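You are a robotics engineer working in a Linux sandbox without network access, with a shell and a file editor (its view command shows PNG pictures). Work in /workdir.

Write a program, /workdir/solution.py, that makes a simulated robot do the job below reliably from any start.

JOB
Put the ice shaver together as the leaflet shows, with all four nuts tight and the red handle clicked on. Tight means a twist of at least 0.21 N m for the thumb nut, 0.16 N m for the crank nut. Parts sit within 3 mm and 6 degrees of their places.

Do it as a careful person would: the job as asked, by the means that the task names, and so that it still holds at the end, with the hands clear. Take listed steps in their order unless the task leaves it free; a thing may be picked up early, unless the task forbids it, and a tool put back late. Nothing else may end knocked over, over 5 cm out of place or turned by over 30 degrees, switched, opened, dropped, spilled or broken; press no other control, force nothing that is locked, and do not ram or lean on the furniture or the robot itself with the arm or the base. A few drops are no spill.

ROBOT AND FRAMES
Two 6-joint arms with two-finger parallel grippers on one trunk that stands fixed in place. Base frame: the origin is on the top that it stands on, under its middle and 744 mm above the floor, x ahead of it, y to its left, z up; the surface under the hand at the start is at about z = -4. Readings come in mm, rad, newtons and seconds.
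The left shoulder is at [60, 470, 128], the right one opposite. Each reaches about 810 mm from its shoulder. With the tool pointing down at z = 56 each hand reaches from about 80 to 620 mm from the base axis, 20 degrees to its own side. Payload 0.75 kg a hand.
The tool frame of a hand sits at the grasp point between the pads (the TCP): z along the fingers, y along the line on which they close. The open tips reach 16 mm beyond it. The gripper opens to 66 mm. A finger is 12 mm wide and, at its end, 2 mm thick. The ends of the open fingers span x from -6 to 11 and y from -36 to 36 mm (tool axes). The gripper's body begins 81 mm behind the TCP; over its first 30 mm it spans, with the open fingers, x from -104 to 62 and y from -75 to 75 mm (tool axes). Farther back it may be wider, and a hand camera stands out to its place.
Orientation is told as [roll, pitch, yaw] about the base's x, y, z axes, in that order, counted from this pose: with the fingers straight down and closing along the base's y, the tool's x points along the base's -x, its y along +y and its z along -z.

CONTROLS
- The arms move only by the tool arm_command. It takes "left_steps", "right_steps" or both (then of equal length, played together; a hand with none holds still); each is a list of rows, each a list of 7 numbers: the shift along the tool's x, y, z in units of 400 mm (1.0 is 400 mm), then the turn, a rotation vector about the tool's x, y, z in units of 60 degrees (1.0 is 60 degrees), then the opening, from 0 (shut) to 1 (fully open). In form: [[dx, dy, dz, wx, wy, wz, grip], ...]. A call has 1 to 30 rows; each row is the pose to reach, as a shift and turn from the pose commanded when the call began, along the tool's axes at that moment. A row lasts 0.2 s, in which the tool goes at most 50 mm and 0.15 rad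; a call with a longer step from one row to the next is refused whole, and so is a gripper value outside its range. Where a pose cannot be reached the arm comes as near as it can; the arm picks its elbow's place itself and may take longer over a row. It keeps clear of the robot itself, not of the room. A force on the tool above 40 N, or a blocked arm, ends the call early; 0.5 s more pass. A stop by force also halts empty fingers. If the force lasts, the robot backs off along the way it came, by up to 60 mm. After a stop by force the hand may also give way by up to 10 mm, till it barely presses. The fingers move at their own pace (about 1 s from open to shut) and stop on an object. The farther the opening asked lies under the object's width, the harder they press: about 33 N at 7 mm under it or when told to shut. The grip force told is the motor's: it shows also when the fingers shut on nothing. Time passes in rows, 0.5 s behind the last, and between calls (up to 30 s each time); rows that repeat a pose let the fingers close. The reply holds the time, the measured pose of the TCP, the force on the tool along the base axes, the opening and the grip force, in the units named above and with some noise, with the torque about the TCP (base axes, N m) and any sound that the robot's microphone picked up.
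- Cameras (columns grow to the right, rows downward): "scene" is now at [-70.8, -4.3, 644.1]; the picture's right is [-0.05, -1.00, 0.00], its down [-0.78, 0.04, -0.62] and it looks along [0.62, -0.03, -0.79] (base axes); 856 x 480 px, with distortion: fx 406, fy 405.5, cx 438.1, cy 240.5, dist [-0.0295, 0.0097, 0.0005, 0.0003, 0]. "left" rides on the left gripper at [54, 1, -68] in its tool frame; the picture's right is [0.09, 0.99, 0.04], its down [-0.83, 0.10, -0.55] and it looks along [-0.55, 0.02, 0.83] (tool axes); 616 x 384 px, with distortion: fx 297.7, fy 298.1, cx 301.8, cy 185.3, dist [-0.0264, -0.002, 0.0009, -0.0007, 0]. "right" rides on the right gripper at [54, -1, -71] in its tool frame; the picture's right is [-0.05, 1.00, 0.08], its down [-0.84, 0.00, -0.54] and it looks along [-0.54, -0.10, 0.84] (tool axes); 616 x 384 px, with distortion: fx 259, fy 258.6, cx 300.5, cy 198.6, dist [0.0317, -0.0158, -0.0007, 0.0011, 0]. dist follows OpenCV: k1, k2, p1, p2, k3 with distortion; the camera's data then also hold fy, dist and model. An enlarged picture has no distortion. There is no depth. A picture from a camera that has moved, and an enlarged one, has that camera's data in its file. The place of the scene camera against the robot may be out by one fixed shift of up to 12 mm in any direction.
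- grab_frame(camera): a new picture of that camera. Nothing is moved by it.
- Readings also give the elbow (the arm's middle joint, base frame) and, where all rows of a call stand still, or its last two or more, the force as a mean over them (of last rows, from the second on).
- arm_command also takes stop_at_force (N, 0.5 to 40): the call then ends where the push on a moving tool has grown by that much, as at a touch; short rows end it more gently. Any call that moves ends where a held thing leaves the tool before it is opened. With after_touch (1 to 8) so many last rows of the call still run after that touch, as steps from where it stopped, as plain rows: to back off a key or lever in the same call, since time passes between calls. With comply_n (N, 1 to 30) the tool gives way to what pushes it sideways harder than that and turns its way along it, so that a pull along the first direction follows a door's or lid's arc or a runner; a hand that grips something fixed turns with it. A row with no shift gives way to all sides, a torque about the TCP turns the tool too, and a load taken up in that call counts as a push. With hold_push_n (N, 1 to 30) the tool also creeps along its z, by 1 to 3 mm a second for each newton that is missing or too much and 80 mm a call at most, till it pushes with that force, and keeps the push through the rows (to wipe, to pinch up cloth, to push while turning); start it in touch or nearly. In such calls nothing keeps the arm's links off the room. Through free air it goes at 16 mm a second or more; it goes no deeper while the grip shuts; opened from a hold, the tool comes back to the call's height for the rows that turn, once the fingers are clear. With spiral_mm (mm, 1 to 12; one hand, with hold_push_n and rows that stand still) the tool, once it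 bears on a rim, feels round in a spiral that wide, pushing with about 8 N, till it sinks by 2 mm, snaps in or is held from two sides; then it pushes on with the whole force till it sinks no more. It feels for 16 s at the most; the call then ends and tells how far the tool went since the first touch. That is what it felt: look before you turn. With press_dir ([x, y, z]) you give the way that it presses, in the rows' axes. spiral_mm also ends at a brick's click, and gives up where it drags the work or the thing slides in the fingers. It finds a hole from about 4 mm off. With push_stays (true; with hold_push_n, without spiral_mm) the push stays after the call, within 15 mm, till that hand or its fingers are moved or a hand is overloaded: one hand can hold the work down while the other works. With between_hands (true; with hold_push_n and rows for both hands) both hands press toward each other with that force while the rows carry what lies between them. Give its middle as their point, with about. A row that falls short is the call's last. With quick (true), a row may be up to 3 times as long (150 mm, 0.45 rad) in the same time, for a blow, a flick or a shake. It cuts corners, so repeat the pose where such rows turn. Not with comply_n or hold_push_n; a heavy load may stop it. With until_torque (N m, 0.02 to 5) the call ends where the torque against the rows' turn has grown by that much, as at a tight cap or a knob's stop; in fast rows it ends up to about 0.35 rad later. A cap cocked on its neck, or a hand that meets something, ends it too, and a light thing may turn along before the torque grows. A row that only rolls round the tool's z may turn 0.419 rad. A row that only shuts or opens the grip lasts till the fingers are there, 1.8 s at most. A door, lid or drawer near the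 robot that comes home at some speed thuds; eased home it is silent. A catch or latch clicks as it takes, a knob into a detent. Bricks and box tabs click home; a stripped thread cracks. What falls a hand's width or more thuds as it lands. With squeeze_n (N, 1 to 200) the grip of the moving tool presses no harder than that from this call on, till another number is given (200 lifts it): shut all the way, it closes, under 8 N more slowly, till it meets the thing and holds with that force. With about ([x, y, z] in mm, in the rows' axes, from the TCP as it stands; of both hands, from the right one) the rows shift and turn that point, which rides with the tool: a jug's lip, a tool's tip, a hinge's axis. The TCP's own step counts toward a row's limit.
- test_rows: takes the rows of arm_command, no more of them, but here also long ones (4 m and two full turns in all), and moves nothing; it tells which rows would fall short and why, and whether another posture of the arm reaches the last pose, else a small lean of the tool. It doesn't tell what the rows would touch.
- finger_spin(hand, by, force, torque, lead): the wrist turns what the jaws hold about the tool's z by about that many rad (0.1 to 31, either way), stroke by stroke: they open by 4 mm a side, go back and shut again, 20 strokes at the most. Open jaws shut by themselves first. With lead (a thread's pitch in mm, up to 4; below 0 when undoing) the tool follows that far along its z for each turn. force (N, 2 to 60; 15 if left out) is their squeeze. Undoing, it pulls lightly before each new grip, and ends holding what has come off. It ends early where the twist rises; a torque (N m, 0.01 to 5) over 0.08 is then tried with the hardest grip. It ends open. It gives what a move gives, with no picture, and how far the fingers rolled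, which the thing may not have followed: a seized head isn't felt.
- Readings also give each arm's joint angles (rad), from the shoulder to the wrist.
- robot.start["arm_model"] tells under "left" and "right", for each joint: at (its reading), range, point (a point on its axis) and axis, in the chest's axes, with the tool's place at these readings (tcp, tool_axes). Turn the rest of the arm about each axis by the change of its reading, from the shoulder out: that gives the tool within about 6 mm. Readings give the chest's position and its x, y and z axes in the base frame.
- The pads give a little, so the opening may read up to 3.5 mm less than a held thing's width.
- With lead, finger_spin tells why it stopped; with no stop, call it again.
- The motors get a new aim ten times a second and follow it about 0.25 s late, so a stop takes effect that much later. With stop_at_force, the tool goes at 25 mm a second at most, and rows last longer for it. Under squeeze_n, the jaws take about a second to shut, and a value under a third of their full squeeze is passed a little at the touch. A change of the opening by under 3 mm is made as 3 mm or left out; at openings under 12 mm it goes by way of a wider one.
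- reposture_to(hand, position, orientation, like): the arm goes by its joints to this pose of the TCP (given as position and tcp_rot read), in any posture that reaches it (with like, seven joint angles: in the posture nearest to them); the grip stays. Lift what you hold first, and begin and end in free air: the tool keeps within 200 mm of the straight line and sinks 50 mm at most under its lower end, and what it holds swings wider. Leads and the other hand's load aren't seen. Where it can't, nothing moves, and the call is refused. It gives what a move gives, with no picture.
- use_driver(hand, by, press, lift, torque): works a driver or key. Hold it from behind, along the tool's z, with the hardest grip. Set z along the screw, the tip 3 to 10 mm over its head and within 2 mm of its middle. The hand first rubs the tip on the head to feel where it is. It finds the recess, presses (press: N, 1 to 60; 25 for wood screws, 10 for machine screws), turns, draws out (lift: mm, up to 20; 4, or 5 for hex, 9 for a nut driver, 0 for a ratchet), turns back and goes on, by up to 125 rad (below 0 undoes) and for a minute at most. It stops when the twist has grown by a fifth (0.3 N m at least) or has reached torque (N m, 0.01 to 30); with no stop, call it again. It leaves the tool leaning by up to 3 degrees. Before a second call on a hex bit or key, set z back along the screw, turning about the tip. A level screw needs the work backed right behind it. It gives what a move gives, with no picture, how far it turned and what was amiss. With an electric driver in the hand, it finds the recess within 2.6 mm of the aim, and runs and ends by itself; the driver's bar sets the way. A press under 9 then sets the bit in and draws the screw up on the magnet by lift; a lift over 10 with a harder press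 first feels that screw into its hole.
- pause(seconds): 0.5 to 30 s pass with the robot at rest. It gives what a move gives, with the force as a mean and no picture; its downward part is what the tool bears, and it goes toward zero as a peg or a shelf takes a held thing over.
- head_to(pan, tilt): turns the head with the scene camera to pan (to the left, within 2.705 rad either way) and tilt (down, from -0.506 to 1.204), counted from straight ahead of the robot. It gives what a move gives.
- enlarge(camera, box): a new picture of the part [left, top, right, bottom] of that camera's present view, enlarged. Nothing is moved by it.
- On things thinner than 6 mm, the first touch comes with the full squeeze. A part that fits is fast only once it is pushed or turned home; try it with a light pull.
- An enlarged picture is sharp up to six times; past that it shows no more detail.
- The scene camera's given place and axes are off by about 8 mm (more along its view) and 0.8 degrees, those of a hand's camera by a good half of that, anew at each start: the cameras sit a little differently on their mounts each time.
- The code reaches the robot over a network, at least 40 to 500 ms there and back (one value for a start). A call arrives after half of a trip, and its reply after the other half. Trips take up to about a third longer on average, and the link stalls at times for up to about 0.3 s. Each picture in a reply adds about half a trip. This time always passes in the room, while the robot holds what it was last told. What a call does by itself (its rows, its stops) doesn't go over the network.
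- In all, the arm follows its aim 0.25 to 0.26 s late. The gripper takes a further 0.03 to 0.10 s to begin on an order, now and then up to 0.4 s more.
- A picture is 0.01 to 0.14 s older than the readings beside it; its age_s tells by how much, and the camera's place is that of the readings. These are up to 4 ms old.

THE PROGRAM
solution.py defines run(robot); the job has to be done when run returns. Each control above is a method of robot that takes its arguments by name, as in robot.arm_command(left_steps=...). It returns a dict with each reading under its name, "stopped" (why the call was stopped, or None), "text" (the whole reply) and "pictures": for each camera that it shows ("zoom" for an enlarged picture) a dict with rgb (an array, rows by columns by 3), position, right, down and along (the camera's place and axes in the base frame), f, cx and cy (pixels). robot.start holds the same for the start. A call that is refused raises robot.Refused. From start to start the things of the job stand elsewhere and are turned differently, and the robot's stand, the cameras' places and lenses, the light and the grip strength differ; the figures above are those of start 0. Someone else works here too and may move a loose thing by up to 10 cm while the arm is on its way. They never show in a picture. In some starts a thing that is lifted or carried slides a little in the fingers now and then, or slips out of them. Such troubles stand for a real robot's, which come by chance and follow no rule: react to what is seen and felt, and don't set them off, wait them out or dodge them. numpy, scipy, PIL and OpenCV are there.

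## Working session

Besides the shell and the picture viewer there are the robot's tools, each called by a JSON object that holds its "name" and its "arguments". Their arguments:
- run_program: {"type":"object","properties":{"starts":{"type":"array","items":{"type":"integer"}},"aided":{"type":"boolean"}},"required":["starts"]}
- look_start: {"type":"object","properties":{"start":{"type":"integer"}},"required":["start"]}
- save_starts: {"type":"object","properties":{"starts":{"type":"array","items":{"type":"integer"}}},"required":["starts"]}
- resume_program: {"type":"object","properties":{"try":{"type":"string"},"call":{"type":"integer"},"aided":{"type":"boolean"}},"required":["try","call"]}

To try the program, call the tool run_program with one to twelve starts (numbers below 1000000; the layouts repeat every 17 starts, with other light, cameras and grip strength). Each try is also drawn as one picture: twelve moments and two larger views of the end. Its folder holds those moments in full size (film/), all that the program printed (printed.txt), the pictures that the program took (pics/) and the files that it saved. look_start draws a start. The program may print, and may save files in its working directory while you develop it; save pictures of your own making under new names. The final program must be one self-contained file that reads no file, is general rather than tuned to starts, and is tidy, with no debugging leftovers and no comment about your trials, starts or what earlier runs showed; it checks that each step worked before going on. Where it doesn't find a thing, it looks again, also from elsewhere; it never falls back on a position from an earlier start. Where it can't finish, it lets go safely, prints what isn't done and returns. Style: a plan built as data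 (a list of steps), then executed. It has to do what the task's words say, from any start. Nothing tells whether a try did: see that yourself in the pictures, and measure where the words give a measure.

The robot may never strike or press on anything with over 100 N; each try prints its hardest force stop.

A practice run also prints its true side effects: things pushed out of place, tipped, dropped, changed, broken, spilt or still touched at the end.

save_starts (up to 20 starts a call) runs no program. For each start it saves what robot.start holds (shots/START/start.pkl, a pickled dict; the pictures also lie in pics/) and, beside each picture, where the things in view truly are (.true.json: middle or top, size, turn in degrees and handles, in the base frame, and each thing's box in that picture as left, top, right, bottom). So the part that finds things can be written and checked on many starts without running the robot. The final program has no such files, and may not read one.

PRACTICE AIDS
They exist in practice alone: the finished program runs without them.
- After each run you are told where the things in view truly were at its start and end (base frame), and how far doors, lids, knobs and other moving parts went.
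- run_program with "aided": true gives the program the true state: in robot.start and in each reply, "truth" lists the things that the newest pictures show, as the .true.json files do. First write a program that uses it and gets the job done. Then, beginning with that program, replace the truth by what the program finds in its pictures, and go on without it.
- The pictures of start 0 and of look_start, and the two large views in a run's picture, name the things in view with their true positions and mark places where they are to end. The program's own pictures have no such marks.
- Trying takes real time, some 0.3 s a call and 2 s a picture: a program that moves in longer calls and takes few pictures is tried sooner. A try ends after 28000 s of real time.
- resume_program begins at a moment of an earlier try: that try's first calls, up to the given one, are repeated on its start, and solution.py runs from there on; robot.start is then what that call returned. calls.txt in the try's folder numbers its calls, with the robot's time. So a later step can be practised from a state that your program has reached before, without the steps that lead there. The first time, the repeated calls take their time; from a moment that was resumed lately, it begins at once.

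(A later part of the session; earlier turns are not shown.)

```bash
cd /workdir; cat src/70_fitter*
```

```text
# ---------------------------------------------------------------- handling

Hold = namedtuple("Hold", "width tip offset tilt")
HOLDS = {
    "cup": Hold(1, 37, 29.4, 30),
    "leg": Hold(20, 60, 0, 20),
    "deck": Hold(4.3, 11, 31.85, 40),
    "thumb nut": Hold(28, 4.5, 0, 20),
    "disc": Hold(12, 5, 0, 20),
    "chamber": Hold(58, 46, 0, 30),
    "pusher": Hold(14, 68, 0, 40),
    "head": Hold(58, 9.5, 0, 40),
    "bush": Hold(30, 16, 0, 40),
    "crank": Hold(24, 11.5, 0, 40),
    "crank nut": Hold(28, 4.5, 0, 30),
    "handle": Hold(27, 24, 0, 40),
}

Grasp = namedtuple("Grasp", "hand tilt side pick_yaw put_yaw")
Stroke = namedtuple("Stroke", "tilt first last")
Pinch = namedtuple("Pinch", "q force")


def holding_pose(part, at, yaw, tilt, side=1):
    hold = HOLDS[part.kind]
    tip = np.array([6.5 * np.tan(tilt), side * hold.offset * part.size, hold.tip * part.size + 4 * np.sin(tilt)])
    return tool_pose(carry(upright(at, yaw), tip), yaw, tilt)


def carrying_pose(part, goal, yaw):
    """The tool pose, facing about along yaw, at which the held part is upright at goal."""
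    twist = wrap(yaw - facing(goal @ inverse(part.T)))
    if part.looks.period:
        twist -= wrap(twist, np.radians(part.looks.period))
    return goal @ upright((0, 0, 0), twist) @ inverse(part.T)


def opening_for(part, margin):
    return min(HOLDS[part.kind].width * part.size + 2 * margin, OPEN)


def twisted(T, axis, angle, drop=0.0):
    """A pose turned clockwise about an upright axis, and lowered."""
    return upright(axis - UP * drop, -angle) @ pose(-axis) @ T


class Fitter(Cell):
    """Takes parts and fits them to the shaver."""

    LEAD = 1.25 / (2 * np.pi)

    def __init__(self, robot):
        super().__init__(robot)
        self.mounted, self.grasp, self.shunned = {}, None, []
        self.pinch, self.snaps = None, 0

    def seat(self, place, gate=None):
        """Where a part belongs, lined up with what it has to pass at a gate."""
        height = self.bench.fitted(place.support).to_world((*place.at, place.height))[2]
        kind, above = gate or (place.gates[-1][0], 0)
        guide = self.bench.fitted(kind)
        x, y, _ = guide.to_world((*place.at, (height - guide.p[2]) / guide.size + above))
        return upright((x, y, height), yaw_of(self.bench.base.T) + place.yaw)

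    def holds(self, hand, part):
        width = HOLDS[part.kind].width * part.size
        return hand.opening == 0 and max(width - 4.5, 0.7) < hand.width < width + 3.5

    def look_in_hand(self, hand, guide=None):
        """Measures how the held part lies in the fingers, and the shaver against it."""
        part, others = hand.held, []
        if not self.holds(hand, part):
            raise Trouble(f"the {part.kind} has left the hand")
        if guide and guide is not self.bench.base:
            lean = 0.008 if guide.kind in LEANING else 1e-4
            others.append(Loose(guide, [0.4, 0.4, 0.2, lean, lean, 0.01 if guide.looks.period else 1e-4]))
        views = self.pictures(hand, part.p)
        pinch = Frame(pose(FINGERTIP), hand)
        rock = span(0.1, 0.025) if HOLDS[part.kind].offset else 0
        swivel = span(0.15, 0.025) if part.looks.period else 0
        ranges = [span(3, 1.5), 0, np.arange(-3, 8, 1.5), rock, span(0.3, 0.03), swivel]
        lean = 0.008 if "nut" in part.kind else 0.03
        spread = [1.2, 0.5, 1.2, lean, lean, 0.03 if part.looks.period else 0.003]
        part.attach(pinch)
        try:
            seen = self.adjust(views, part, pinch, spread, ranges, others)
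        finally:
            part.attach(hand)
        note(seen.max() < 0.42, "held", part.kind, seen)
        if seen.max() < self.SEEN:
            raise Trouble(f"the {part.kind} is not seen in the hand")

    # choosing a grasp

    def stance(self, hand, part, T, rise, margin):
        """How awkward it is to come down by rise to the tool pose T; infinite where it cannot be done."""
        low, high = hand.joints_for(T), hand.joints_for(raised(T, rise))
        if not (hand.linkage.allows(low) and hand.linkage.allows(high)) or high[2] < 0.42 or abs(low[5]) > 2.7:
            return np.inf
        points = gripper_points(opening_for(part, margin))
        room = min(self.clearance(hand, points, raised(T, height), [part] + self.other(hand).bodies)
                   for height in (0, rise / 2, rise))
        if room < 1.5:
            return np.inf
        return 12 / room + 8 * max(0.8 - high[2], 0) + 0.3 * abs(low[5]) + abs(low[3])

    def choose(self, hand, part, start, goal, rise):
        """The least awkward grasp with which this hand can take a part at start and put it at goal, or None."""
        hold, period = HOLDS[part.kind], np.radians(part.looks.period)
        yaws = np.radians(np.arange(-180, 180, 15))
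        turned = yaw_of(start) - yaw_of(goal) if period else 0.0
        shunned = sum(6 * np.cos(yaws + turned - yaw) ** 4 for at, yaw in self.shunned if norm(at - start[:3, 3]) < 15)
        options = []
        for tilt, side in product(np.radians(np.arange(0, hold.tilt + 1, 10)), (1, -1) if hold.offset else (1,)):
            put = np.array([self.stance(hand, part, holding_pose(part, goal[:3, 3], yaw, tilt, side), rise, 4)
                            for yaw in yaws])
            if np.isfinite(put).any():
                pick = np.array([self.stance(hand, part, holding_pose(part, start[:3, 3], yaw + turned, tilt, side), 55, 6)
                                 for yaw in yaws])
                cost = (0.7 * pick + shunned)[:, None] + put + 3 * tilt
                if period:
                    cost[np.abs(wrap(yaws[:, None] - yaws, period)) > 0.01] = np.inf
                i, j = np.unravel_index(cost.argmin(), cost.shape)
                options.append((cost[i, j], Grasp(hand, tilt, side, yaws[i] + turned, yaws[j])))
        cost, grasp = min(options, key=lambda option: option[0], default=(np.inf, None))
        note(False, "choose", hand.side, part.kind, cost, grasp and np.degrees([grasp.tilt, grasp.pick_yaw, grasp.put_yaw]))
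        return grasp if np.isfinite(cost) else None

    # taking and putting down

    def pick(self, part, grasp):
        hand, hold = grasp.hand, HOLDS[part.kind]

        def goal(height):
            return raised(holding_pose(part, part.p, grasp.pick_yaw, grasp.tilt, grasp.side), height)

        if self.watcher is hand:
            self.watcher = None
        if not self.watcher or self.clearance(hand, PALM_POINTS, goal(100), self.bench.parts + [self.post]) < 55:
            self.park(self.other(hand))
        hand.grip(opening_for(part, 6))
        self.travel(hand, goal(55))
        self.look_at(hand, part, search=True)
        hand.glide(goal(21))
        self.look_at(hand, part)
        hand.line_to(goal(0), 6)
        note(hand.above(goal(0)) > 2, "at grasp", part.kind, hand.above(goal(0)), step_between(goal(0), hand.T) * DEG)
        if hand.above(goal(0)) > 2:
            hand.dip(goal(0), FINGERTIP)
        self.shunned.append((part.p, grasp.pick_yaw))
        if hand.above(goal(0)) > 2.5:
            raise Trouble(f"the fingers met something beside the {part.kind}")
        hand.trim(goal(0), FINGERTIP, 1.2)
        hand.grip(0)
        note(False, "gripped", hand.width, hold.width * part.size, hand.reply[hand.side + "_grip_force"])
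        if not self.holds(hand, part):
            raise Trouble(f"the fingers missed the {part.kind}")
        part.attach(hand)
        part.T[1, 3] = -grasp.side * hold.offset * part.size
        hand.held, self.grasp = part, grasp
        self.shunned.pop()
        self.lift(hand, 30)
        self.look_in_hand(hand)

    def release(self, hand, parent=None):
        part, hand.held = hand.held, None
        part.attach(parent)
        self.back_off(hand, part)

    def back_off(self, hand, part):
        hand.ease()
        hand.grip(opening_for(part, 4))
        self.lift(hand, max(part.to_world(part.shape.corners)[:, 2]) + 25 - carry(hand.T, FINGERTIP)[2])

    def spots(self):
        """Bare places on the table between the arms."""
        for x, y in product((125, 150), (0, -50, 50, -100, 100)):
            spot = np.array([x, y, self.bench.table])
            if min(part.gap([spot + UP * 10]) for part in self.bench.parts) > 45 and self.bench.is_bare(spot):
                yield spot

    def set_down(self, hand, goal, yaw):
        """Stands the held part on the table."""
        part = hand.held
        self.travel(hand, raised(carrying_pose(part, goal, yaw), 35))
        self.look_in_hand(hand)
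        hand.glide(raised(carrying_pose(part, goal, yaw), 7))
        for _ in range(3):
            if hand.above(carrying_pose(part, goal, yaw)) > 1:
                hand.dip(raised(carrying_pose(part, goal, yaw), -2), part.T[:3, 3])
        note(abs(part.p[2] - goal[2, 3]) > 1.5, "set down", part.p - goal[:3, 3], lean_of(part.world()) * 57.3)
        self.release(hand)
        part.T = upright((*part.p[:2], goal[2, 3]), yaw_of(part.T))

    def fetch(self, place):
        """Takes a part for this place with a hand that can fit it, passing it across the table if need be."""
        parts = sorted((part for part in self.bench.loose() if part.kind == place.kind), key=lambda part: norm(part.p))
        if not parts:
            raise Trouble(f"no {place.kind} is in sight")
        seat, rise = self.seat(place), self.headroom(place)
        part = next((part for part in parts if norm((part.p - self.bench.base.p)[:2]) < 110), parts[0])
        for hand in self.hands:
            grasp = self.choose(hand, part, part.T, seat, rise)
            if grasp:
                return self.pick(part, grasp)
        for spot in self.spots():
            for (taker, giver), yaw in product((self.hands, self.hands[::-1]), (0, 1.5, -1.5)[:3 if part.looks.period else 1]):
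                between = upright(spot, yaw_of(part.T) + yaw)
                first = self.choose(giver, part, part.T, between, 55)
                second = first and self.choose(taker, part, between, seat, rise)
                if second:
                    self.park(taker)
                    self.pick(part, first)
                    self.set_down(giver, between, first.put_yaw)
                    return self.pick(part, second)
        raise Trouble(f"the {place.kind} is out of reach")

    # fitting

    def headroom(self, place):
        """How far over its seat a part is brought first."""
        return place.gates[0][1] * self.bench.size + 25

    def work_down(self, hand, goal, within=2.0):
        """Lowers the held part a short way, wiggling it if it catches. Tells whether it got there."""
        point = hand.held.T[:3, 3]
        hand.dip(goal, point)
        for depth in (2.5, 4.5):
            if hand.above(goal, point) > within:
                note(True, "caught", hand.held.kind, hand.above(goal, point), carry(hand.T, point) - carry(goal, point), hand.force)
                hand.wiggle(goal, point, depth)
                hand.dip(goal, point)
        return hand.above(goal, point) < within + 0.5

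    def insert(self, place):
        """Brings the held part down to its seat, lining it up before each narrow place."""
        hand = self.grasp.hand
        part, size = hand.held, self.bench.size

        def goal(gate, height):
            return raised(carrying_pose(part, self.seat(place, gate), self.grasp.put_yaw), height)

        def slide(gate, height):
            """Goes down in stages, so that a jam shows before it is forced."""
            now = hand.above(goal(gate, 0))
            for stage in np.linspace(now, height, int(abs(now - height) / 20) + 2)[1:]:
                hand.line_to(goal(gate, stage), 7)
                if hand.above(goal(gate, stage)) > 5 and not self.work_down(hand, goal(gate, stage), 3):
                    raise Trouble(f"the {part.kind} jams")

        def enter(gate):
            for _ in range(4):
                slide(gate, gate[1] * size + 7)
                for _ in range(3):
                    hand.trim(goal(gate, 0), part.T[:3, 3])
                    self.look_in_hand(hand, self.bench.fitted(gate[0]))
                    miss = part.p - self.seat(place, gate)[:3, 3]
                    note(False, "over the gate", gate, miss, lean_of(part.world()) * 57.3)
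                    askew = norm(turn_vector(inverse(hand.T) @ goal(gate, 0))) > 0.04
                    if askew or miss[2] < gate[1] * size + 1:
                        hand.line_to(goal(gate, gate[1] * size + 7), 7)
                    elif norm(miss[:2]) < 0.7:
                        break
                if self.work_down(hand, goal(gate, max(gate[1] - 7, place.rest - 1) * size)):
                    return
            raise Trouble(f"the {part.kind} does not go in")

        over = self.within_reach(hand, goal(place.gates[0], self.headroom(place)))
        top = max(other.to_world(other.shape.corners)[:, 2].max() for other in self.bench.shaver())
        clear = max(top + 15 - carry(over, part.T[:3, 3])[2], 0)
        self.travel(hand, self.within_reach(hand, raised(over, clear)))
        self.watch(self.other(hand))
        self.look_in_hand(hand)
        hand.line_to(self.within_reach(hand, goal(place.gates[0], self.headroom(place) - 4)))
        for gate in place.gates:
            enter(gate)
        rest = place.rest * size
        if hand.above(goal(None, rest)) > 12:
            slide(None, rest + 6)
            hand.trim(goal(None, 0), part.T[:3, 3], 0.8)
        for _ in range(3):
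            self.work_down(hand, goal(None, rest - 1), 3)
            self.look_in_hand(hand)
            miss = part.p - self.seat(place)[:3, 3]
            note(abs(miss[2] - rest) > 1.2, "down", part.kind, miss, lean_of(part.world()) * 57.3)
            if miss[2] < rest + 2:
                return
        raise Trouble(f"the {part.kind} does not go home")

    def inspect(self, hand, place, part):
        """Measures a part on the shaver, and tells how far it is over its seat."""
        spread = [1, 1, 1.5, 0.03, 0.03, 0.03 if part.looks.period else 1e-4]
        if "nut" in part.kind:
            spread = [0.4, 0.4, 1.5, 1e-4, 1e-4, 1e-4]
        views = self.pictures(hand, part.middle)
        seen = self.adjust(views, part, part, spread, [span(3, 1.5), span(3, 1.5), span(10, 1.0), 0, 0, 0])
        miss, lean = part.p - self.seat(place)[:3, 3], lean_of(part.world())
        note(False, "inspect", part.kind, seen, miss, lean * 57.3)
        if seen.max() < self.SEEN or norm(miss[:2]) > 2.8 or lean > 0.09 or miss[2] > place.rest * part.size + 2.5:
            note(True, "inspect", part.kind, seen, miss, lean * 57.3)
            del self.mounted[place]
            part.attach(None)
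            raise Trouble(f"the {part.kind} does not sit right")
        if part.kind not in LEANING:
            part.T = upright(part.T[:3, 3] + part.T[:3, 2] * (1, 1, 0) * part.shape.ball[0][2], yaw_of(part.T))
        return miss[2]

    def mount(self, place):
        """Takes a part and puts it in its place."""
        if place not in self.mounted:
            if not any(hand.held for hand in self.hands):
                self.fetch(place)
            self.snaps = sum(hand.snaps for hand in self.hands)
            self.insert(place)
            hand = self.grasp.hand
            if place.finish:
                place.finish(self, hand, place)
            self.mounted[place] = hand.held
            self.release(hand, self.bench.base)
        self.inspect(self.grasp.hand, place, self.mounted[place])

    # pressing

    def press_home(self, place, top, gap):
        """Presses on the top of a push-fit part with both fingertips, gap apart, until it is home."""
        hand, part = self.right, self.mounted[place]
        way = part.p - hand.linkage.shoulder
        points = gripper_points(gap * part.size)

        def goal(height):
            T = tool_pose(self.seat(place)[:3, 3] + UP * (top * part.size + height), yaw, tilt)
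            return T @ pose(FINGERTIP - corner)

        for tilt, aside in product(np.radians([0, 10, 20, 30, 40]), (0, 0.5, -0.5)):
            yaw, corner = np.arctan2(way[1], way[0]) + aside, FINGERTIP + (5 * (tilt > 0), 0, 0)
            high = hand.joints_for(goal(35))
            if hand.linkage.allows(high) and high[2] > 0.5 and self.clearance(hand, points, goal(2), [part]) > 1:
                break
        else:
            raise Trouble(f"the {part.kind} is out of reach")
        self.approach(hand, goal(30), gap * part.size + 8)
        height = self.inspect(hand, place, part)
        hand.line_to(goal(height + 5), 7)
        hand.trim(goal(0), corner, 0.8)
        hand.grip(gap * part.size)
        hand.dip(goal(height), corner)
        drift = np.zeros(3)
        for force in range(3, 61, 3):
            target = goal(hand.above(goal(0), corner) - 1.5)
            hand.press(pose(-drift) @ target, corner, force)
            drift += (carry(hand.T, corner) - carry(target, corner)) * (0.5, 0.5, 0)
            height = hand.above(goal(0), corner)
            note(False, "press", force, carry(hand.T, corner) - carry(goal(0), corner), hand.force)
            if height < -5 or hand.force[2] > (24 if height < 1 else 32):
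                break
        hand.ease()
        self.lift(hand, 25)
        if self.inspect(hand, place, part) > 1.5:
            raise Trouble(f"the {part.kind} does not go home")

    def approach(self, hand, goal, opening):
        if self.watcher is hand:
            self.park(hand)
        self.watch(self.other(hand))
        hand.grip(opening)
        self.travel(hand, self.within_reach(hand, goal))

    # screwing

    def can_hold(self, hand, part, T):
        q = hand.joints_for(raised(T, 10))
        room = self.clearance(hand, gripper_points(opening_for(part, 4)), T, [part])
        return hand.linkage.allows(q) and hand.linkage.allows(hand.joints_for(T)) and q[2] > 0.5 and room > 1

    def stroke_for(self, hand, part, at):
        """The most upright long stroke with which this hand can turn a nut."""
        way = at - hand.linkage.shoulder
        yaws = np.arctan2(way[1], way[0]) + span(2.6, 0.1)
        for least, tilt in product((18, 8), np.radians(np.arange(0, 43, 6))):
            runs, count = label([self.can_hold(hand, part, holding_pose(part, at, yaw, tilt)) for yaw in yaws])
            run = max((yaws[runs == k + 1] for k in range(count)), key=len, default=[])
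            if len(run) > least and hand.linkage.allows(hand.joints_for(raised(holding_pose(part, at, run.mean(), tilt), 35))):
                return Stroke(tilt, run[-1], run[0])
        raise Trouble(f"the {part.kind} cannot be turned")

    def twist(self, hand, axis, start, angle, drop=0.0, push=0.0):
        """Turns the tool from the pose start clockwise about an upright axis."""
        count = int(abs(angle) / (0.25 if lean_of(start) > np.pi - 0.07 else 0.12)) + 1
        poses = [twisted(start, axis, angle * share, drop * share) for share in np.arange(1, count + 1) / count]
        hand.follow([hand.bearing(hand.joints_for(T), FINGERTIP, push) for T in [start] * 2 * (push > 0) + poses], quick=True)
        return poses[-1]

    def start_thread(self, hand, place):
        """Gives the held nut a first part of a turn."""
        axis = self.seat(place)[:3, 3]
        for angle in (2.0, 1.5, 1.0, 0.5):
            if all(self.can_hold(hand, hand.held, twisted(hand.T, axis, share * angle)) for share in (0.3, 0.6, 1)):
                self.twist(hand, axis, hand.T, angle, self.LEAD * angle + 1)
                return

    def tighten(self, hand, axis, T, angle, torque, push):
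        """Turns a nut by up to angle with a firm grip, feeling after each small step. Tells whether it came tight."""
        idle = []
        for _ in range(4):
            T = self.twist(hand, axis, T, 0.04)
            idle.append(hand.twisting())
        hand.grip(0)
        felt, angle = 0.0, angle - 0.16
        while angle > 0 and felt < torque:
            if self.pinch and felt > 0.1:
                self.lean_on_crank()
            step = np.clip((torque - felt) / 3, 0.03, 0.1)
            T = self.twist(hand, axis, T, step, 0, push)
            felt, angle = hand.twisting() - np.mean(idle), angle - step
            note(False, "felt", angle, felt, np.mean(idle), *((self.pinch.force, hand.reply["left_wrist_force"][2], rel(hand)) if self.pinch else ()))
        return felt >= torque

    def screw(self, place, torque, push=0.0):
        """Runs a nut down its thread in quick strokes, bearing down by push, then tightens it by feel."""
        hand, part = self.right, self.mounted[place]
        stroke = self.stroke_for(hand, part, self.seat(place)[:3, 3])
        whole, expected = stroke.first - stroke.last, np.inf
        note(False, "stroke", np.degrees(stroke))

        def grip_at(yaw):
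            return holding_pose(part, np.r_[self.seat(place)[:2, 3], part.p[2]], yaw, stroke.tilt)

        self.approach(hand, raised(grip_at(stroke.first - whole / 2), 32), opening_for(part, 4))
        self.inspect(hand, place, part)
        hand.line_to(grip_at(stroke.first - whole / 2), 7)
        while expected > -3:
            hand.ease()
            hand.grip(opening_for(part, 4))
            angle = wrap(stroke.first - facing(hand.T) - 2.8) + 2.8
            self.twist(hand, self.seat(place)[:3, 3], grip_at(stroke.first - angle), -angle)
            height = self.inspect(hand, place, part)
            expected = min(expected, height)
            if height > expected + 2.5:
                break
            axis, start = self.seat(place)[:3, 3], grip_at(stroke.first)
            hand.trim(start, FINGERTIP, 1.2)
            angle = min(whole, (expected - 0.5) / self.LEAD)
            if angle > min(1.2, 0.9 * whole):
                hand.grip(0, 200 if push else 8)
                self.twist(hand, axis, start, angle, self.LEAD * angle, push)
                part.T = raised(part.T, -self.LEAD * angle)
            elif self.tighten(hand, axis, start, whole, torque, 0.7 * push):
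                self.back_off(hand, part)
                if self.inspect(hand, place, part) < 2.5:
                    return
                break
            else:
                angle = whole
            expected -= 0.8 * self.LEAD * angle
        raise Trouble(f"the {part.kind} does not come tight")

    # the crank

    def find_crank(self, hand):
        """Finds which way the crank points, since it turns freely with the shaft."""
        crank = self.bench.fitted("crank")
        views, start, tries = self.pictures(hand, crank.p), crank.T, []
        for angle in span(np.pi, 0.035):
            crank.T = twisted(start, start[:3, 3], angle)
            tries.append((self.seen(views, crank, 3.0).sum(), crank.T))
        crank.T = max(tries, key=lambda item: item[0])[1]
        ranges = [0, 0, 0, 0, span(0.06, 0.02), span(0.06, 0.02)]
        seen = self.adjust(views, crank, crank, [0.5, 0.5, 0.1, 0.01, 0.02, 0.03], ranges)
        note(False, "crank", seen, yaw_of(crank.world()) * 57.3, lean_of(crank.world()) * 57.3, tr(hand.robot, "k arm"))
        if seen.max() < self.SEEN:
            raise Trouble("the crank is not seen")
        return crank

    def pinch_handle(self):
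        """Takes the handle and the crank under it between the level fingers of the left hand."""
        hand, handle, crank = self.left, self.bench.fitted("handle"), self.bench.fitted("crank")
        points, way = gripper_points(OPEN), handle.p - hand.linkage.shoulder

        def goal(back):
            T = tool_pose(crank.to_world((*PIN, 28)), yaw, np.pi / 2)
            return pose(carry(T, FINGERTIP), T[:3, :3] @ turn(UP * roll)) @ pose((-2, 0, -4 - back))

        self.park(self.right)
        for roll, aside in product((np.pi / 2, -np.pi / 2), (-0.6, -0.75, -0.9, -0.45, -0.3, 0.45, 0.6)):
            yaw = np.arctan2(way[1], way[0]) + aside
            if all(hand.linkage.allows(hand.joints_for(goal(back)))
                   and self.clearance(hand, points, goal(back), [crank, handle]) > 10 for back in (0, 70)):
                break
        else:
            raise Trouble("the handle is out of reach")
        hand.grip(OPEN)
        self.watcher = None
        self.travel(hand, goal(70))
        self.localise(hand)
        handle.attach(crank)
        self.find_crank(hand)
        hand.line_to(goal(32), 6)
        self.find_crank(hand)
        self.pinch = Pinch(hand.q, 0.0)
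        hand.line_to(goal(0), 6)
        for _ in range(2):
            miss = hand.p - goal(0)[:3, 3]
            note(False, "at handle", miss)
            if norm(miss) > 2:
                hand.line_to(pose(-0.3 * miss) @ goal(0), 3)
        hand.grip(0)
        note(False, "pinched", hand.width / handle.size, hand.reply["left_grip_force"])
        self.pinch, self.watcher = Pinch(hand.q, 0.0), hand
        if abs(hand.width - 50.5 * handle.size) > 4:
            raise Trouble("the fingers missed the handle")

    def click_handle(self):
        """Squeezes the handle onto the crank, which is too loosely borne to be pressed on."""
        self.pinch_handle()
        if sum(hand.snaps for hand in self.hands) == self.snaps:
            raise Trouble("the handle does not click")

    def lean_on_crank(self):
        """Leans a little harder on the handle, toward the foot of the shaft, so that the crank binds on the shaft."""
        self.pinch = Pinch(self.pinch.q, min(self.pinch.force + 0.5, 20))
        way = unit(self.bench.fitted("pusher").p + UP * 8 - self.left.p)
        self.left.push(self.pinch.q, way * self.pinch.force)

    def let_go_of_crank(self):
        hand = self.left
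        hand.ease()
        hand.grip(OPEN)
        hand.line_to(hand.T @ pose((0, 0, -60)), 8)
        self.pinch = None

    def screw_crank_nut(self, place, torque, crank_place):
        """Tightens the nut on the loose shaft with the handle held, and leaves the crank pointing the right way."""
        if not self.pinch:
            self.pinch_handle()
        self.screw(place, torque, 14)
        self.left.ease()
        crank = self.find_crank(self.right)
        astray = wrap(yaw_of(crank.world()) - yaw_of(self.seat(crank_place)))
        if 0.03 < abs(astray) < 0.5:
            self.left.line_to(twisted(self.left.T, crank.p, astray), 3)
        self.let_go_of_crank()

    # setbacks and the end

    def put_aside(self, hand):
        """Stands the held part on a bare place of the table."""
        part = hand.held
        for spot, aside in product(list(islice(self.spots(), 4)), (0, 0.5, -0.5)):
            way = spot - hand.linkage.shoulder
            yaw = np.arctan2(way[1], way[0]) + aside
            T = carrying_pose(part, upright(spot), yaw)
            if np.isfinite(self.stance(hand, part, T, 55, 4)):
                return self.set_down(hand, upright(spot), yaw)
        raise Trouble(f"there is no room for the {part.kind}")

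    def clear_hands(self):
        """Takes both hands away from the work; what is held firmly and not yet fitted is kept."""
        for hand in self.hands:
            if hand.held and not self.holds(hand, hand.held):
                self.bench.parts.remove(hand.held)
                hand.held = None
            hand.ease()
            if not hand.held and hand.opening == 0:
                hand.grip(hand.width + 9)
        if self.pinch:
            self.let_go_of_crank()
        for hand in sorted(self.hands, key=lambda hand: hand is not self.watcher):
            self.park(hand)

    def recover(self, afresh):
        """Frees the hands and finds everything again; afresh, a held part is also put down to be taken anew."""
        self.clear_hands()
        if self.bench.base:
            self.bench.review(self.left.bodies + self.right.bodies)
        for hand in self.hands:
            if afresh and hand.held:
                self.put_aside(hand)
                self.park(hand)

    def stand_back(self):
        """Clears the hands and makes sure that the shaver still stands as it was built."""
        self.clear_hands()
        view = self.bench.head.close(self.bench.base.p + UP * 130, (230, 130))
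        for kind in ("head", "crank", "crank nut", "handle"):
            part = self.bench.fitted(kind)
            fit(self.sights([view], [part]), [Loose(part, [1.5, 1.5, 0.5, 0.02, 0.02, 0.05])], (7, 4, 2))
            note(True, "end", kind, self.seen([view], part), lean_of(part.world()) * 57.3)
            if self.seen([view], part)[0] < 0.25:
                raise Trouble(f"the {kind} is not seen in its place")
```

```bash
cd /workdir; cat src/80_plan*; cat src/60_cell*
```

```text
# ---------------------------------------------------------------- the plan

# A part sits at a height over its support. On its way down it passes gates: (what guides it, height over the seat).
# It comes to rest that far over the seat, and may get a finishing move before it is let go.
Place = namedtuple("Place", "kind at support height gates rest finish yaw", defaults=(0, None, 0.0))
Step = namedtuple("Step", "name action arguments")

AXIS = (0.0, 0.0)
LEGS = [Place("leg", at, "base", 15, (("base", 102),)) for at in RODS]
THUMB_NUTS = [Place("thumb nut", at, "deck", 8, (("base", 14),), 9, Fitter.start_thread) for at in RODS]
CUP = Place("cup", AXIS, "base", 15, (("base", 5),))
DECK = Place("deck", AXIS, "base", 95, (("base", 22),))
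DISC = Place("disc", AXIS, "deck", 8, (("deck", 18),))
CHAMBER = Place("chamber", AXIS, "disc", 3, (("deck", 15),))
PUSHER = Place("pusher", AXIS, "disc", 8.6, (("chamber", 56), ("chamber", 48)))
HEAD = Place("head", AXIS, "chamber", 55.2, (("pusher", 64), ("chamber", 7)))
BUSH = Place("bush", AXIS, "head", 9, (("pusher", 55), ("pusher", 26), ("head", 13)), 10)
CRANK = Place("crank", AXIS, "pusher", 84, (("pusher", 29), ("pusher", 18)), yaw=np.radians(-120))
HANDLE = Place("handle", PIN, "crank", 10, (("crank", 18),), 1)
CRANK_NUT = Place("crank nut", AXIS, "crank", 20, (("pusher", 9),), 6)

# The twists to be felt lie over the 0.21 and 0.16 N m that are asked, by the noise of the reading and,
# for the crank nut, by what its collar loses on the crank.
THUMB_TWIST = 0.30
CRANK_TWIST = 0.42
TRIES = 6

PLAN = [
    Step("find the parts", Fitter.get_bearings, ()),
    Step("put the cup into the base", Fitter.mount, (CUP,)),
    *[Step(f"put leg {n} over its rod", Fitter.mount, (leg,)) for n, leg in enumerate(LEGS, 1)],
    Step("put the deck onto the legs", Fitter.mount, (DECK,)),
    *[step for n, nut in enumerate(THUMB_NUTS, 1) for step in (
        Step(f"put thumb nut {n} onto its rod", Fitter.mount, (nut,)),
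        Step(f"tighten thumb nut {n}", Fitter.screw, (nut, THUMB_TWIST)))],
    Step("put the grating disc into the deck", Fitter.mount, (DISC,)),
    Step("put the chamber onto the disc", Fitter.mount, (CHAMBER,)),
    Step("put the pusher into the chamber", Fitter.mount, (PUSHER,)),
    Step("put the head onto the chamber", Fitter.mount, (HEAD,)),
    Step("put the bush into the head", Fitter.mount, (BUSH,)),
    Step("press the bush home", Fitter.press_home, (BUSH, 23, 20)),
    Step("put the crank onto the shaft", Fitter.mount, (CRANK,)),
    Step("put the crank nut onto the shaft", Fitter.mount, (CRANK_NUT,)),
    Step("put the handle onto the crank", Fitter.mount, (HANDLE,)),
    Step("click the handle on", Fitter.click_handle, ()),
    Step("tighten the crank nut", Fitter.screw_crank_nut, (CRANK_NUT, CRANK_TWIST, CRANK)),
    Step("take the hands clear and look the shaver over", Fitter.stand_back, ()),
]


def attempt(fitter, step):
    """Carries out a step, looking again after each setback. Tells whether it got done."""
    for setbacks in range(TRIES):
        try:
            if setbacks:
                fitter.recover(afresh=setbacks % 2 == 0)
            step.action(fitter, *step.arguments)
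            keep(fitter, step.name)
            return True
        except Trouble as trouble:
            print(f"{step.name}: {trouble}")
            note(True, "TROUBLE", step.name, trouble, [f.name for f in traceback.extract_tb(trouble.__traceback__)][1:], keep(fitter, "trouble"))
    return False


def run(robot):
    fitter, steps = Fitter(robot), list(PLAN)
    while steps and attempt(fitter, steps[0]):
        steps.pop(0)
    if steps:
        attempt(fitter, Step("let go safely", Fitter.recover, (True,)))
        print("Not done:", "; ".join(step.name for step in steps))
    else:
        print("The ice shaver is put together.")
# ---------------------------------------------------------------- two hands at the bench

def tool_pose(tip, yaw, tilt):
    """The tool with its fingertips at tip, facing along yaw and pointing outward by tilt."""
    R = turn(UP * yaw) @ turn((0, -tilt, 0)) @ DOWN
    return pose(tip - R @ FINGERTIP, R)


def facing(T):
    """The yaw of a tool pose."""
    return np.arctan2(-T[0, 1], T[1, 1])


def raised(T, height):
    return pose(UP * height) @ T


class Cell:
    """Moves the hands about the bench, and keeps track of them and of the parts with all three cameras."""

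    SEEN = 0.33

    def __init__(self, robot):
        self.bench = Bench(robot)
        self.right, self.left = self.hands = [Hand(robot, side, self.bench.head) for side in ("right", "left")]
        self.post = Body(Shape().solid(55, -20, 75).solid(30, 0, 600, 0, (-15, 0)), np.eye(4))
        self.watcher = None

    def other(self, hand):
        return self.left if hand is self.right else self.right

    def sights(self, views, bodies=None):
        bodies = self.bench.parts if bodies is None else bodies
        everything = self.bench.parts + self.left.bodies + self.right.bodies
        lenses = {hand.camera: hand.bodies[2:] for hand in self.hands}
        return [(view, bodies, [body for body in everything if body not in lenses.get(view.camera, ())])
                for view in views]

    def seen(self, views, part, blur=0.7):
        """How well each view bears a part out."""
        return np.array([likeness(view, part, hiders, blur) for view, _, hiders in self.sights(views)])

    # room to move

    def clearance(self, hand, points, T, ignore=()):
        """How near the arm and the given points of the tool come to anything else when the tool is at T."""
        spine = hand.linkage.spine(hand.linkage.joints(T))
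        P, girth = np.vstack([carry(T, points), spine]), np.repeat([0, LINK + 10], [len(points), len(spine)])
        least = 60.0
        for body in self.bench.parts + self.other(hand).bodies + [self.post]:
            if body not in ignore and body.parent is not hand:
                near = norm(P - body.middle) - girth < body.shape.ball[1] * body.size + least
                if near.any():
                    least = min(least, (body.size * body.shape.distance(body.to_own(P[near])) - girth[near]).min())
        return least

    def within_reach(self, hand, T):
        """The pose, shifted toward or away from the shoulder as far as the arm needs to reach it."""
        inward = unit((hand.linkage.shoulder - T[:3, 3]) * (1, 1, 0))
        for shift in sorted(range(-120, 200, 5), key=abs):
            q = hand.joints_for(pose(inward * shift) @ T)
            if q[2] > 0.33 and hand.linkage.allows(q):
                return pose(inward * shift) @ T
        return T

    def lift(self, hand, height, pace=13.0):
        """Takes the hand straight up, drawing it in only where the arm's reach ends."""
        stages = np.linspace(0, height, int(abs(height) / 25) + 2)[1:]
        poses = [hand.T] + [self.within_reach(hand, raised(hand.T, stage)) for stage in stages]
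        hand.go([q for start, end in zip(poses, poses[1:]) for q in hand.straight(end, pace, start)])

    def travel(self, hand, goal):
        """Takes the hand up, across and down to a pose, no higher than is needed to pass everything."""
        points = gripper_points(max(hand.width, hand.opening))
        if hand.held:
            points = np.vstack([points, carry(hand.held.T, hand.held.shape.points() * hand.held.size)])
        routes = []
        for height in max(hand.p[2], goal[2, 3]) + np.arange(0, 260, 20):
            up, over = (self.within_reach(hand, raised(T, height - T[2, 3])) for T in (hand.T, goal))
            ends = hand.joints_for(up), hand.joints_for(over)
            across = hand.swing(*ends)
            poses = [hand.predict(q, hand.errors) for q in np.linspace(*ends, 2 * len(across))]
            room = min(self.clearance(hand, points, T) for T in poses) if hand.linkage.allows(ends[1]) else 0
            routes.append((room, up, across))
            if room > 18 or height > 340:
                break
        room, up, across = max(routes, key=lambda route: route[0])
        if room < 5:
            raise Trouble(f"the {hand.side} hand has no free way")
        if norm(up[:3, 3] - hand.p) > 3:
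            self.lift(hand, up[2, 3] - hand.p[2], 26)
        hand.take_aim()
        hand.go(across)
        if norm(goal[:3, 3] - hand.p) > 6:
            hand.glide(goal, 18)

    def park(self, hand):
        if self.watcher is hand:
            self.watcher = None
        goal = pose(hand.linkage.shoulder + (180, 0, 130), DOWN)
        if norm(goal[:3, 3] - hand.p) > 30:
            self.travel(hand, goal)

    def watch(self, hand):
        """Puts an idle hand where its camera sees the shaver from the side."""
        if self.watcher is hand:
            return
        base = self.bench.base.p
        way = base - hand.linkage.shoulder
        for aside, tilt in product(np.arange(0, 1.3, 0.15), (0.75, 0.55)):
            yaw = np.arctan2(way[1], way[0]) - aside * np.sign(way[1])
            goal = tool_pose(carry(upright(base, yaw), (-360 * tilt, 0, 185)), yaw, tilt)
            if hand.linkage.allows(hand.joints_for(raised(goal, 60))) and self.clearance(hand, gripper_points(OPEN), goal) > 35:
                self.travel(hand, goal)
                hand.grip(OPEN)
                self.watcher = hand
                self.localise(hand)
                return

    # learning the robot's errors

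    def find_camera(self, hand):
        """Finds where the hand's camera truly sits, from how it sees the fingers."""
        sights = []
        for opening in (12, 38, OPEN):
            hand.grip(opening)
            sights.append((hand.view(), [Body(finger.shape, finger.T, parent=hand) for finger in hand.fingers], []))
        tries = []
        for move in likeliest(sights, hand.T, [span(9, 1.0), span(9, 1.0), span(9, 1.5), 0, 0, 0], 3):
            hand.camera.T = inverse(move @ hand.T) @ hand.T @ hand.mount
            traces = fit(sights, [Loose(hand.camera, [5] * 3 + [0.008] * 3, hand.mount)], (5, 3, 2, 1.5))
            tries.append((quality(traces), hand.camera.T))
        hand.camera.T = max(tries, key=lambda item: item[0])[1]
        note(False, "camera", hand.side, [round(t[0], 2) for t in tries], step_between(hand.mount, hand.camera.T))

    def localise(self, hand):
        """Finds the hand's true pose from the parts that its camera sees. Tells whether that worked."""
        sights = self.sights([hand.view()], self.bench.shaver() + self.bench.loose())
        belief, tries = hand.belief(), []
        doubt = 3.2 * np.sqrt(np.diag(np.linalg.inv(belief.weight))[3:].max()) + 0.025
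        ranges = [0, 0, 0, span(doubt, 0.011), span(doubt, 0.011), span(doubt / 2, 0.03)]
        for move in likeliest(sights, hand.camera.world(), ranges, 3 if doubt > 0.07 else 1):
            hand.T = inverse(move) @ belief.mean
            traces = fit(sights, [belief], (7, 5, 3, 2, 1.2))
            tries.append((quality(traces), hand.T, belief.covariance))
        score, hand.T, belief.covariance = max(tries, key=lambda item: item[0])
        note(score < 0.5, "localise", hand.side, round(doubt, 3), score, step_between(belief.mean, hand.T) * DEG)
        if score < 0.42:
            hand.T = belief.mean
            return False
        hand.learn(belief)
        return True

    def calibrate(self, hand):
        """Learns the arm's errors by looking at the parts from several poses."""
        shoulder = hand.linkage.shoulder
        near = np.mean([part.p for part in self.bench.parts if abs(part.p[1] - shoulder[1]) < 350], 0)
        base, outward = self.bench.base.p, -np.sign(shoulder[1])
        looks = 0
        for target, back, height, yaw, tilt in 2 * ((near, 60, 200, 0.0, 0), (near, 30, 160, 1.1, 0), (near, 130, 160, 0.2, 0.2),
                                                    (base, 170, 200, 0.9, 0.35), (base, 150, 170, 0.3, 0.1)):
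            if looks < 5:
                goal = tool_pose(carry(upright(target, yaw * outward), (-back, 0, height)), yaw * outward, tilt)
                self.travel(hand, self.within_reach(hand, goal))
                looks += self.localise(hand)
        self.park(hand)
        if looks < 3:
            raise Trouble(f"the {hand.side} camera does not show the parts")

    def get_bearings(self):
        """Finds the parts and the robot's own errors; the arms' travel then gives the scene its true scale."""
        for hand in self.hands:
            self.park(hand)
            self.find_camera(hand)
        self.bench.survey()
        for hand in self.hands:
            self.calibrate(hand)
        stretch = 1 + np.average([hand.errors[Hand.SCALE] for hand in self.hands],
                                 weights=[1 / hand.covariance[Hand.SCALE, Hand.SCALE] for hand in self.hands])
        self.bench.rescale(1 / stretch)
        for hand in self.hands:
            hand.errors[Hand.SCALE] = (1 + hand.errors[Hand.SCALE]) / stretch - 1
            hand.T = hand.predict(hand.q, hand.errors)
        note(True, "size", self.bench.size * 100, "table", self.bench.table, "parts", len(self.bench.parts))

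    # seeing

    def pictures(self, hand, focus):
        views = [hand.view(), self.bench.head.close(focus - UP * 10, (150, 85))]
        if self.watcher and norm((focus - self.bench.base.p)[:2]) < 110:
            views.append(self.watcher.view(focus - UP * 20, (140, 90)))
        return views

    def adjust(self, views, part, frame, spread, ranges=None, others=()):
        """Fits the hands that took the views, the shaver, and a frame that carries a part.

        With ranges, the frame is first searched for that far about its believed pose.
        Returns how well each view then bears the part out.
        """
        hands = [hand for hand in self.hands if any(view.camera is hand.camera for view in views)]
        beliefs = [hand.belief() for hand in hands]
        loose = beliefs + [self.bench.base.sliding(1.0), *others]
        fit(self.sights(views, [other for other in self.bench.parts if other is not part]), loose, (7, 4, 2))
        if ranges:
            sights, start, world, tries = self.sights(views, [part]), frame.T, frame.world(), []
            for move in [np.eye(4)] + likeliest(sights, world, ranges, 3):
                frame.T = start @ inverse(world) @ move @ world
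                guess = Loose(frame, spread)
                fit(sights, [guess], (5, 3, 2))
                tries.append(((self.seen(views, part).clip(0) ** 2).sum() * (1.0 if tries else 1.06), guess.mean, frame.T))
            _, mean, frame.T = max(tries, key=lambda item: item[0])
            note(norm(step_between(start, frame.T) * DEG) > 3, "search", part.kind, np.array([t[0] for t in tries]), step_between(start, frame.T) * DEG)
        else:
            mean = frame.T
        loose.append(Loose(frame, spread, mean))
        traces = fit(self.sights(views), loose, (4, 2, 1.2))
        shown(views, traces, loose)
        for hand, belief in zip(hands, beliefs):
            hand.learn(belief)
        self.expect_near(views[1], part)
        return self.seen(views, part)

    def expect_near(self, view, part):
        """Makes sure that what is believed to stand about a part is still there."""
        (_, _, hiders), = self.sights([view])
        for group in [self.bench.shaver()] + [[other] for other in self.bench.loose() if other is not part]:
            found = [view.edges(body, hiders, 3.0) for body in group]
            scores = np.concatenate([view.agreement(pixels, normals, 1.2) for _, pixels, normals, _ in found])
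            if len(scores) > 120 * len(group) and view.inside(view.project(group[-1].middle)) and scores.mean() < 0.17:
                raise Trouble(f"the {group[0].kind} is not where it was")

    def look_at(self, hand, part, search=False):
        """Measures a standing part against the hand that is about to take it."""
        spread = [2, 2, 1.5, 1e-4, 1e-4, 0.04 if part.looks.period else 1e-4]
        ranges = search and [span(12, 1.5), span(12, 1.5), span(9, 3), 0, 0, 0]
        seen = self.adjust(self.pictures(hand, part.middle), part, part, spread, ranges)
        note(seen[0] < 0.42, "seen", part.kind, seen)
        if seen[0] < self.SEEN:
            raise Trouble(f"the {part.kind} is not where it was")
```

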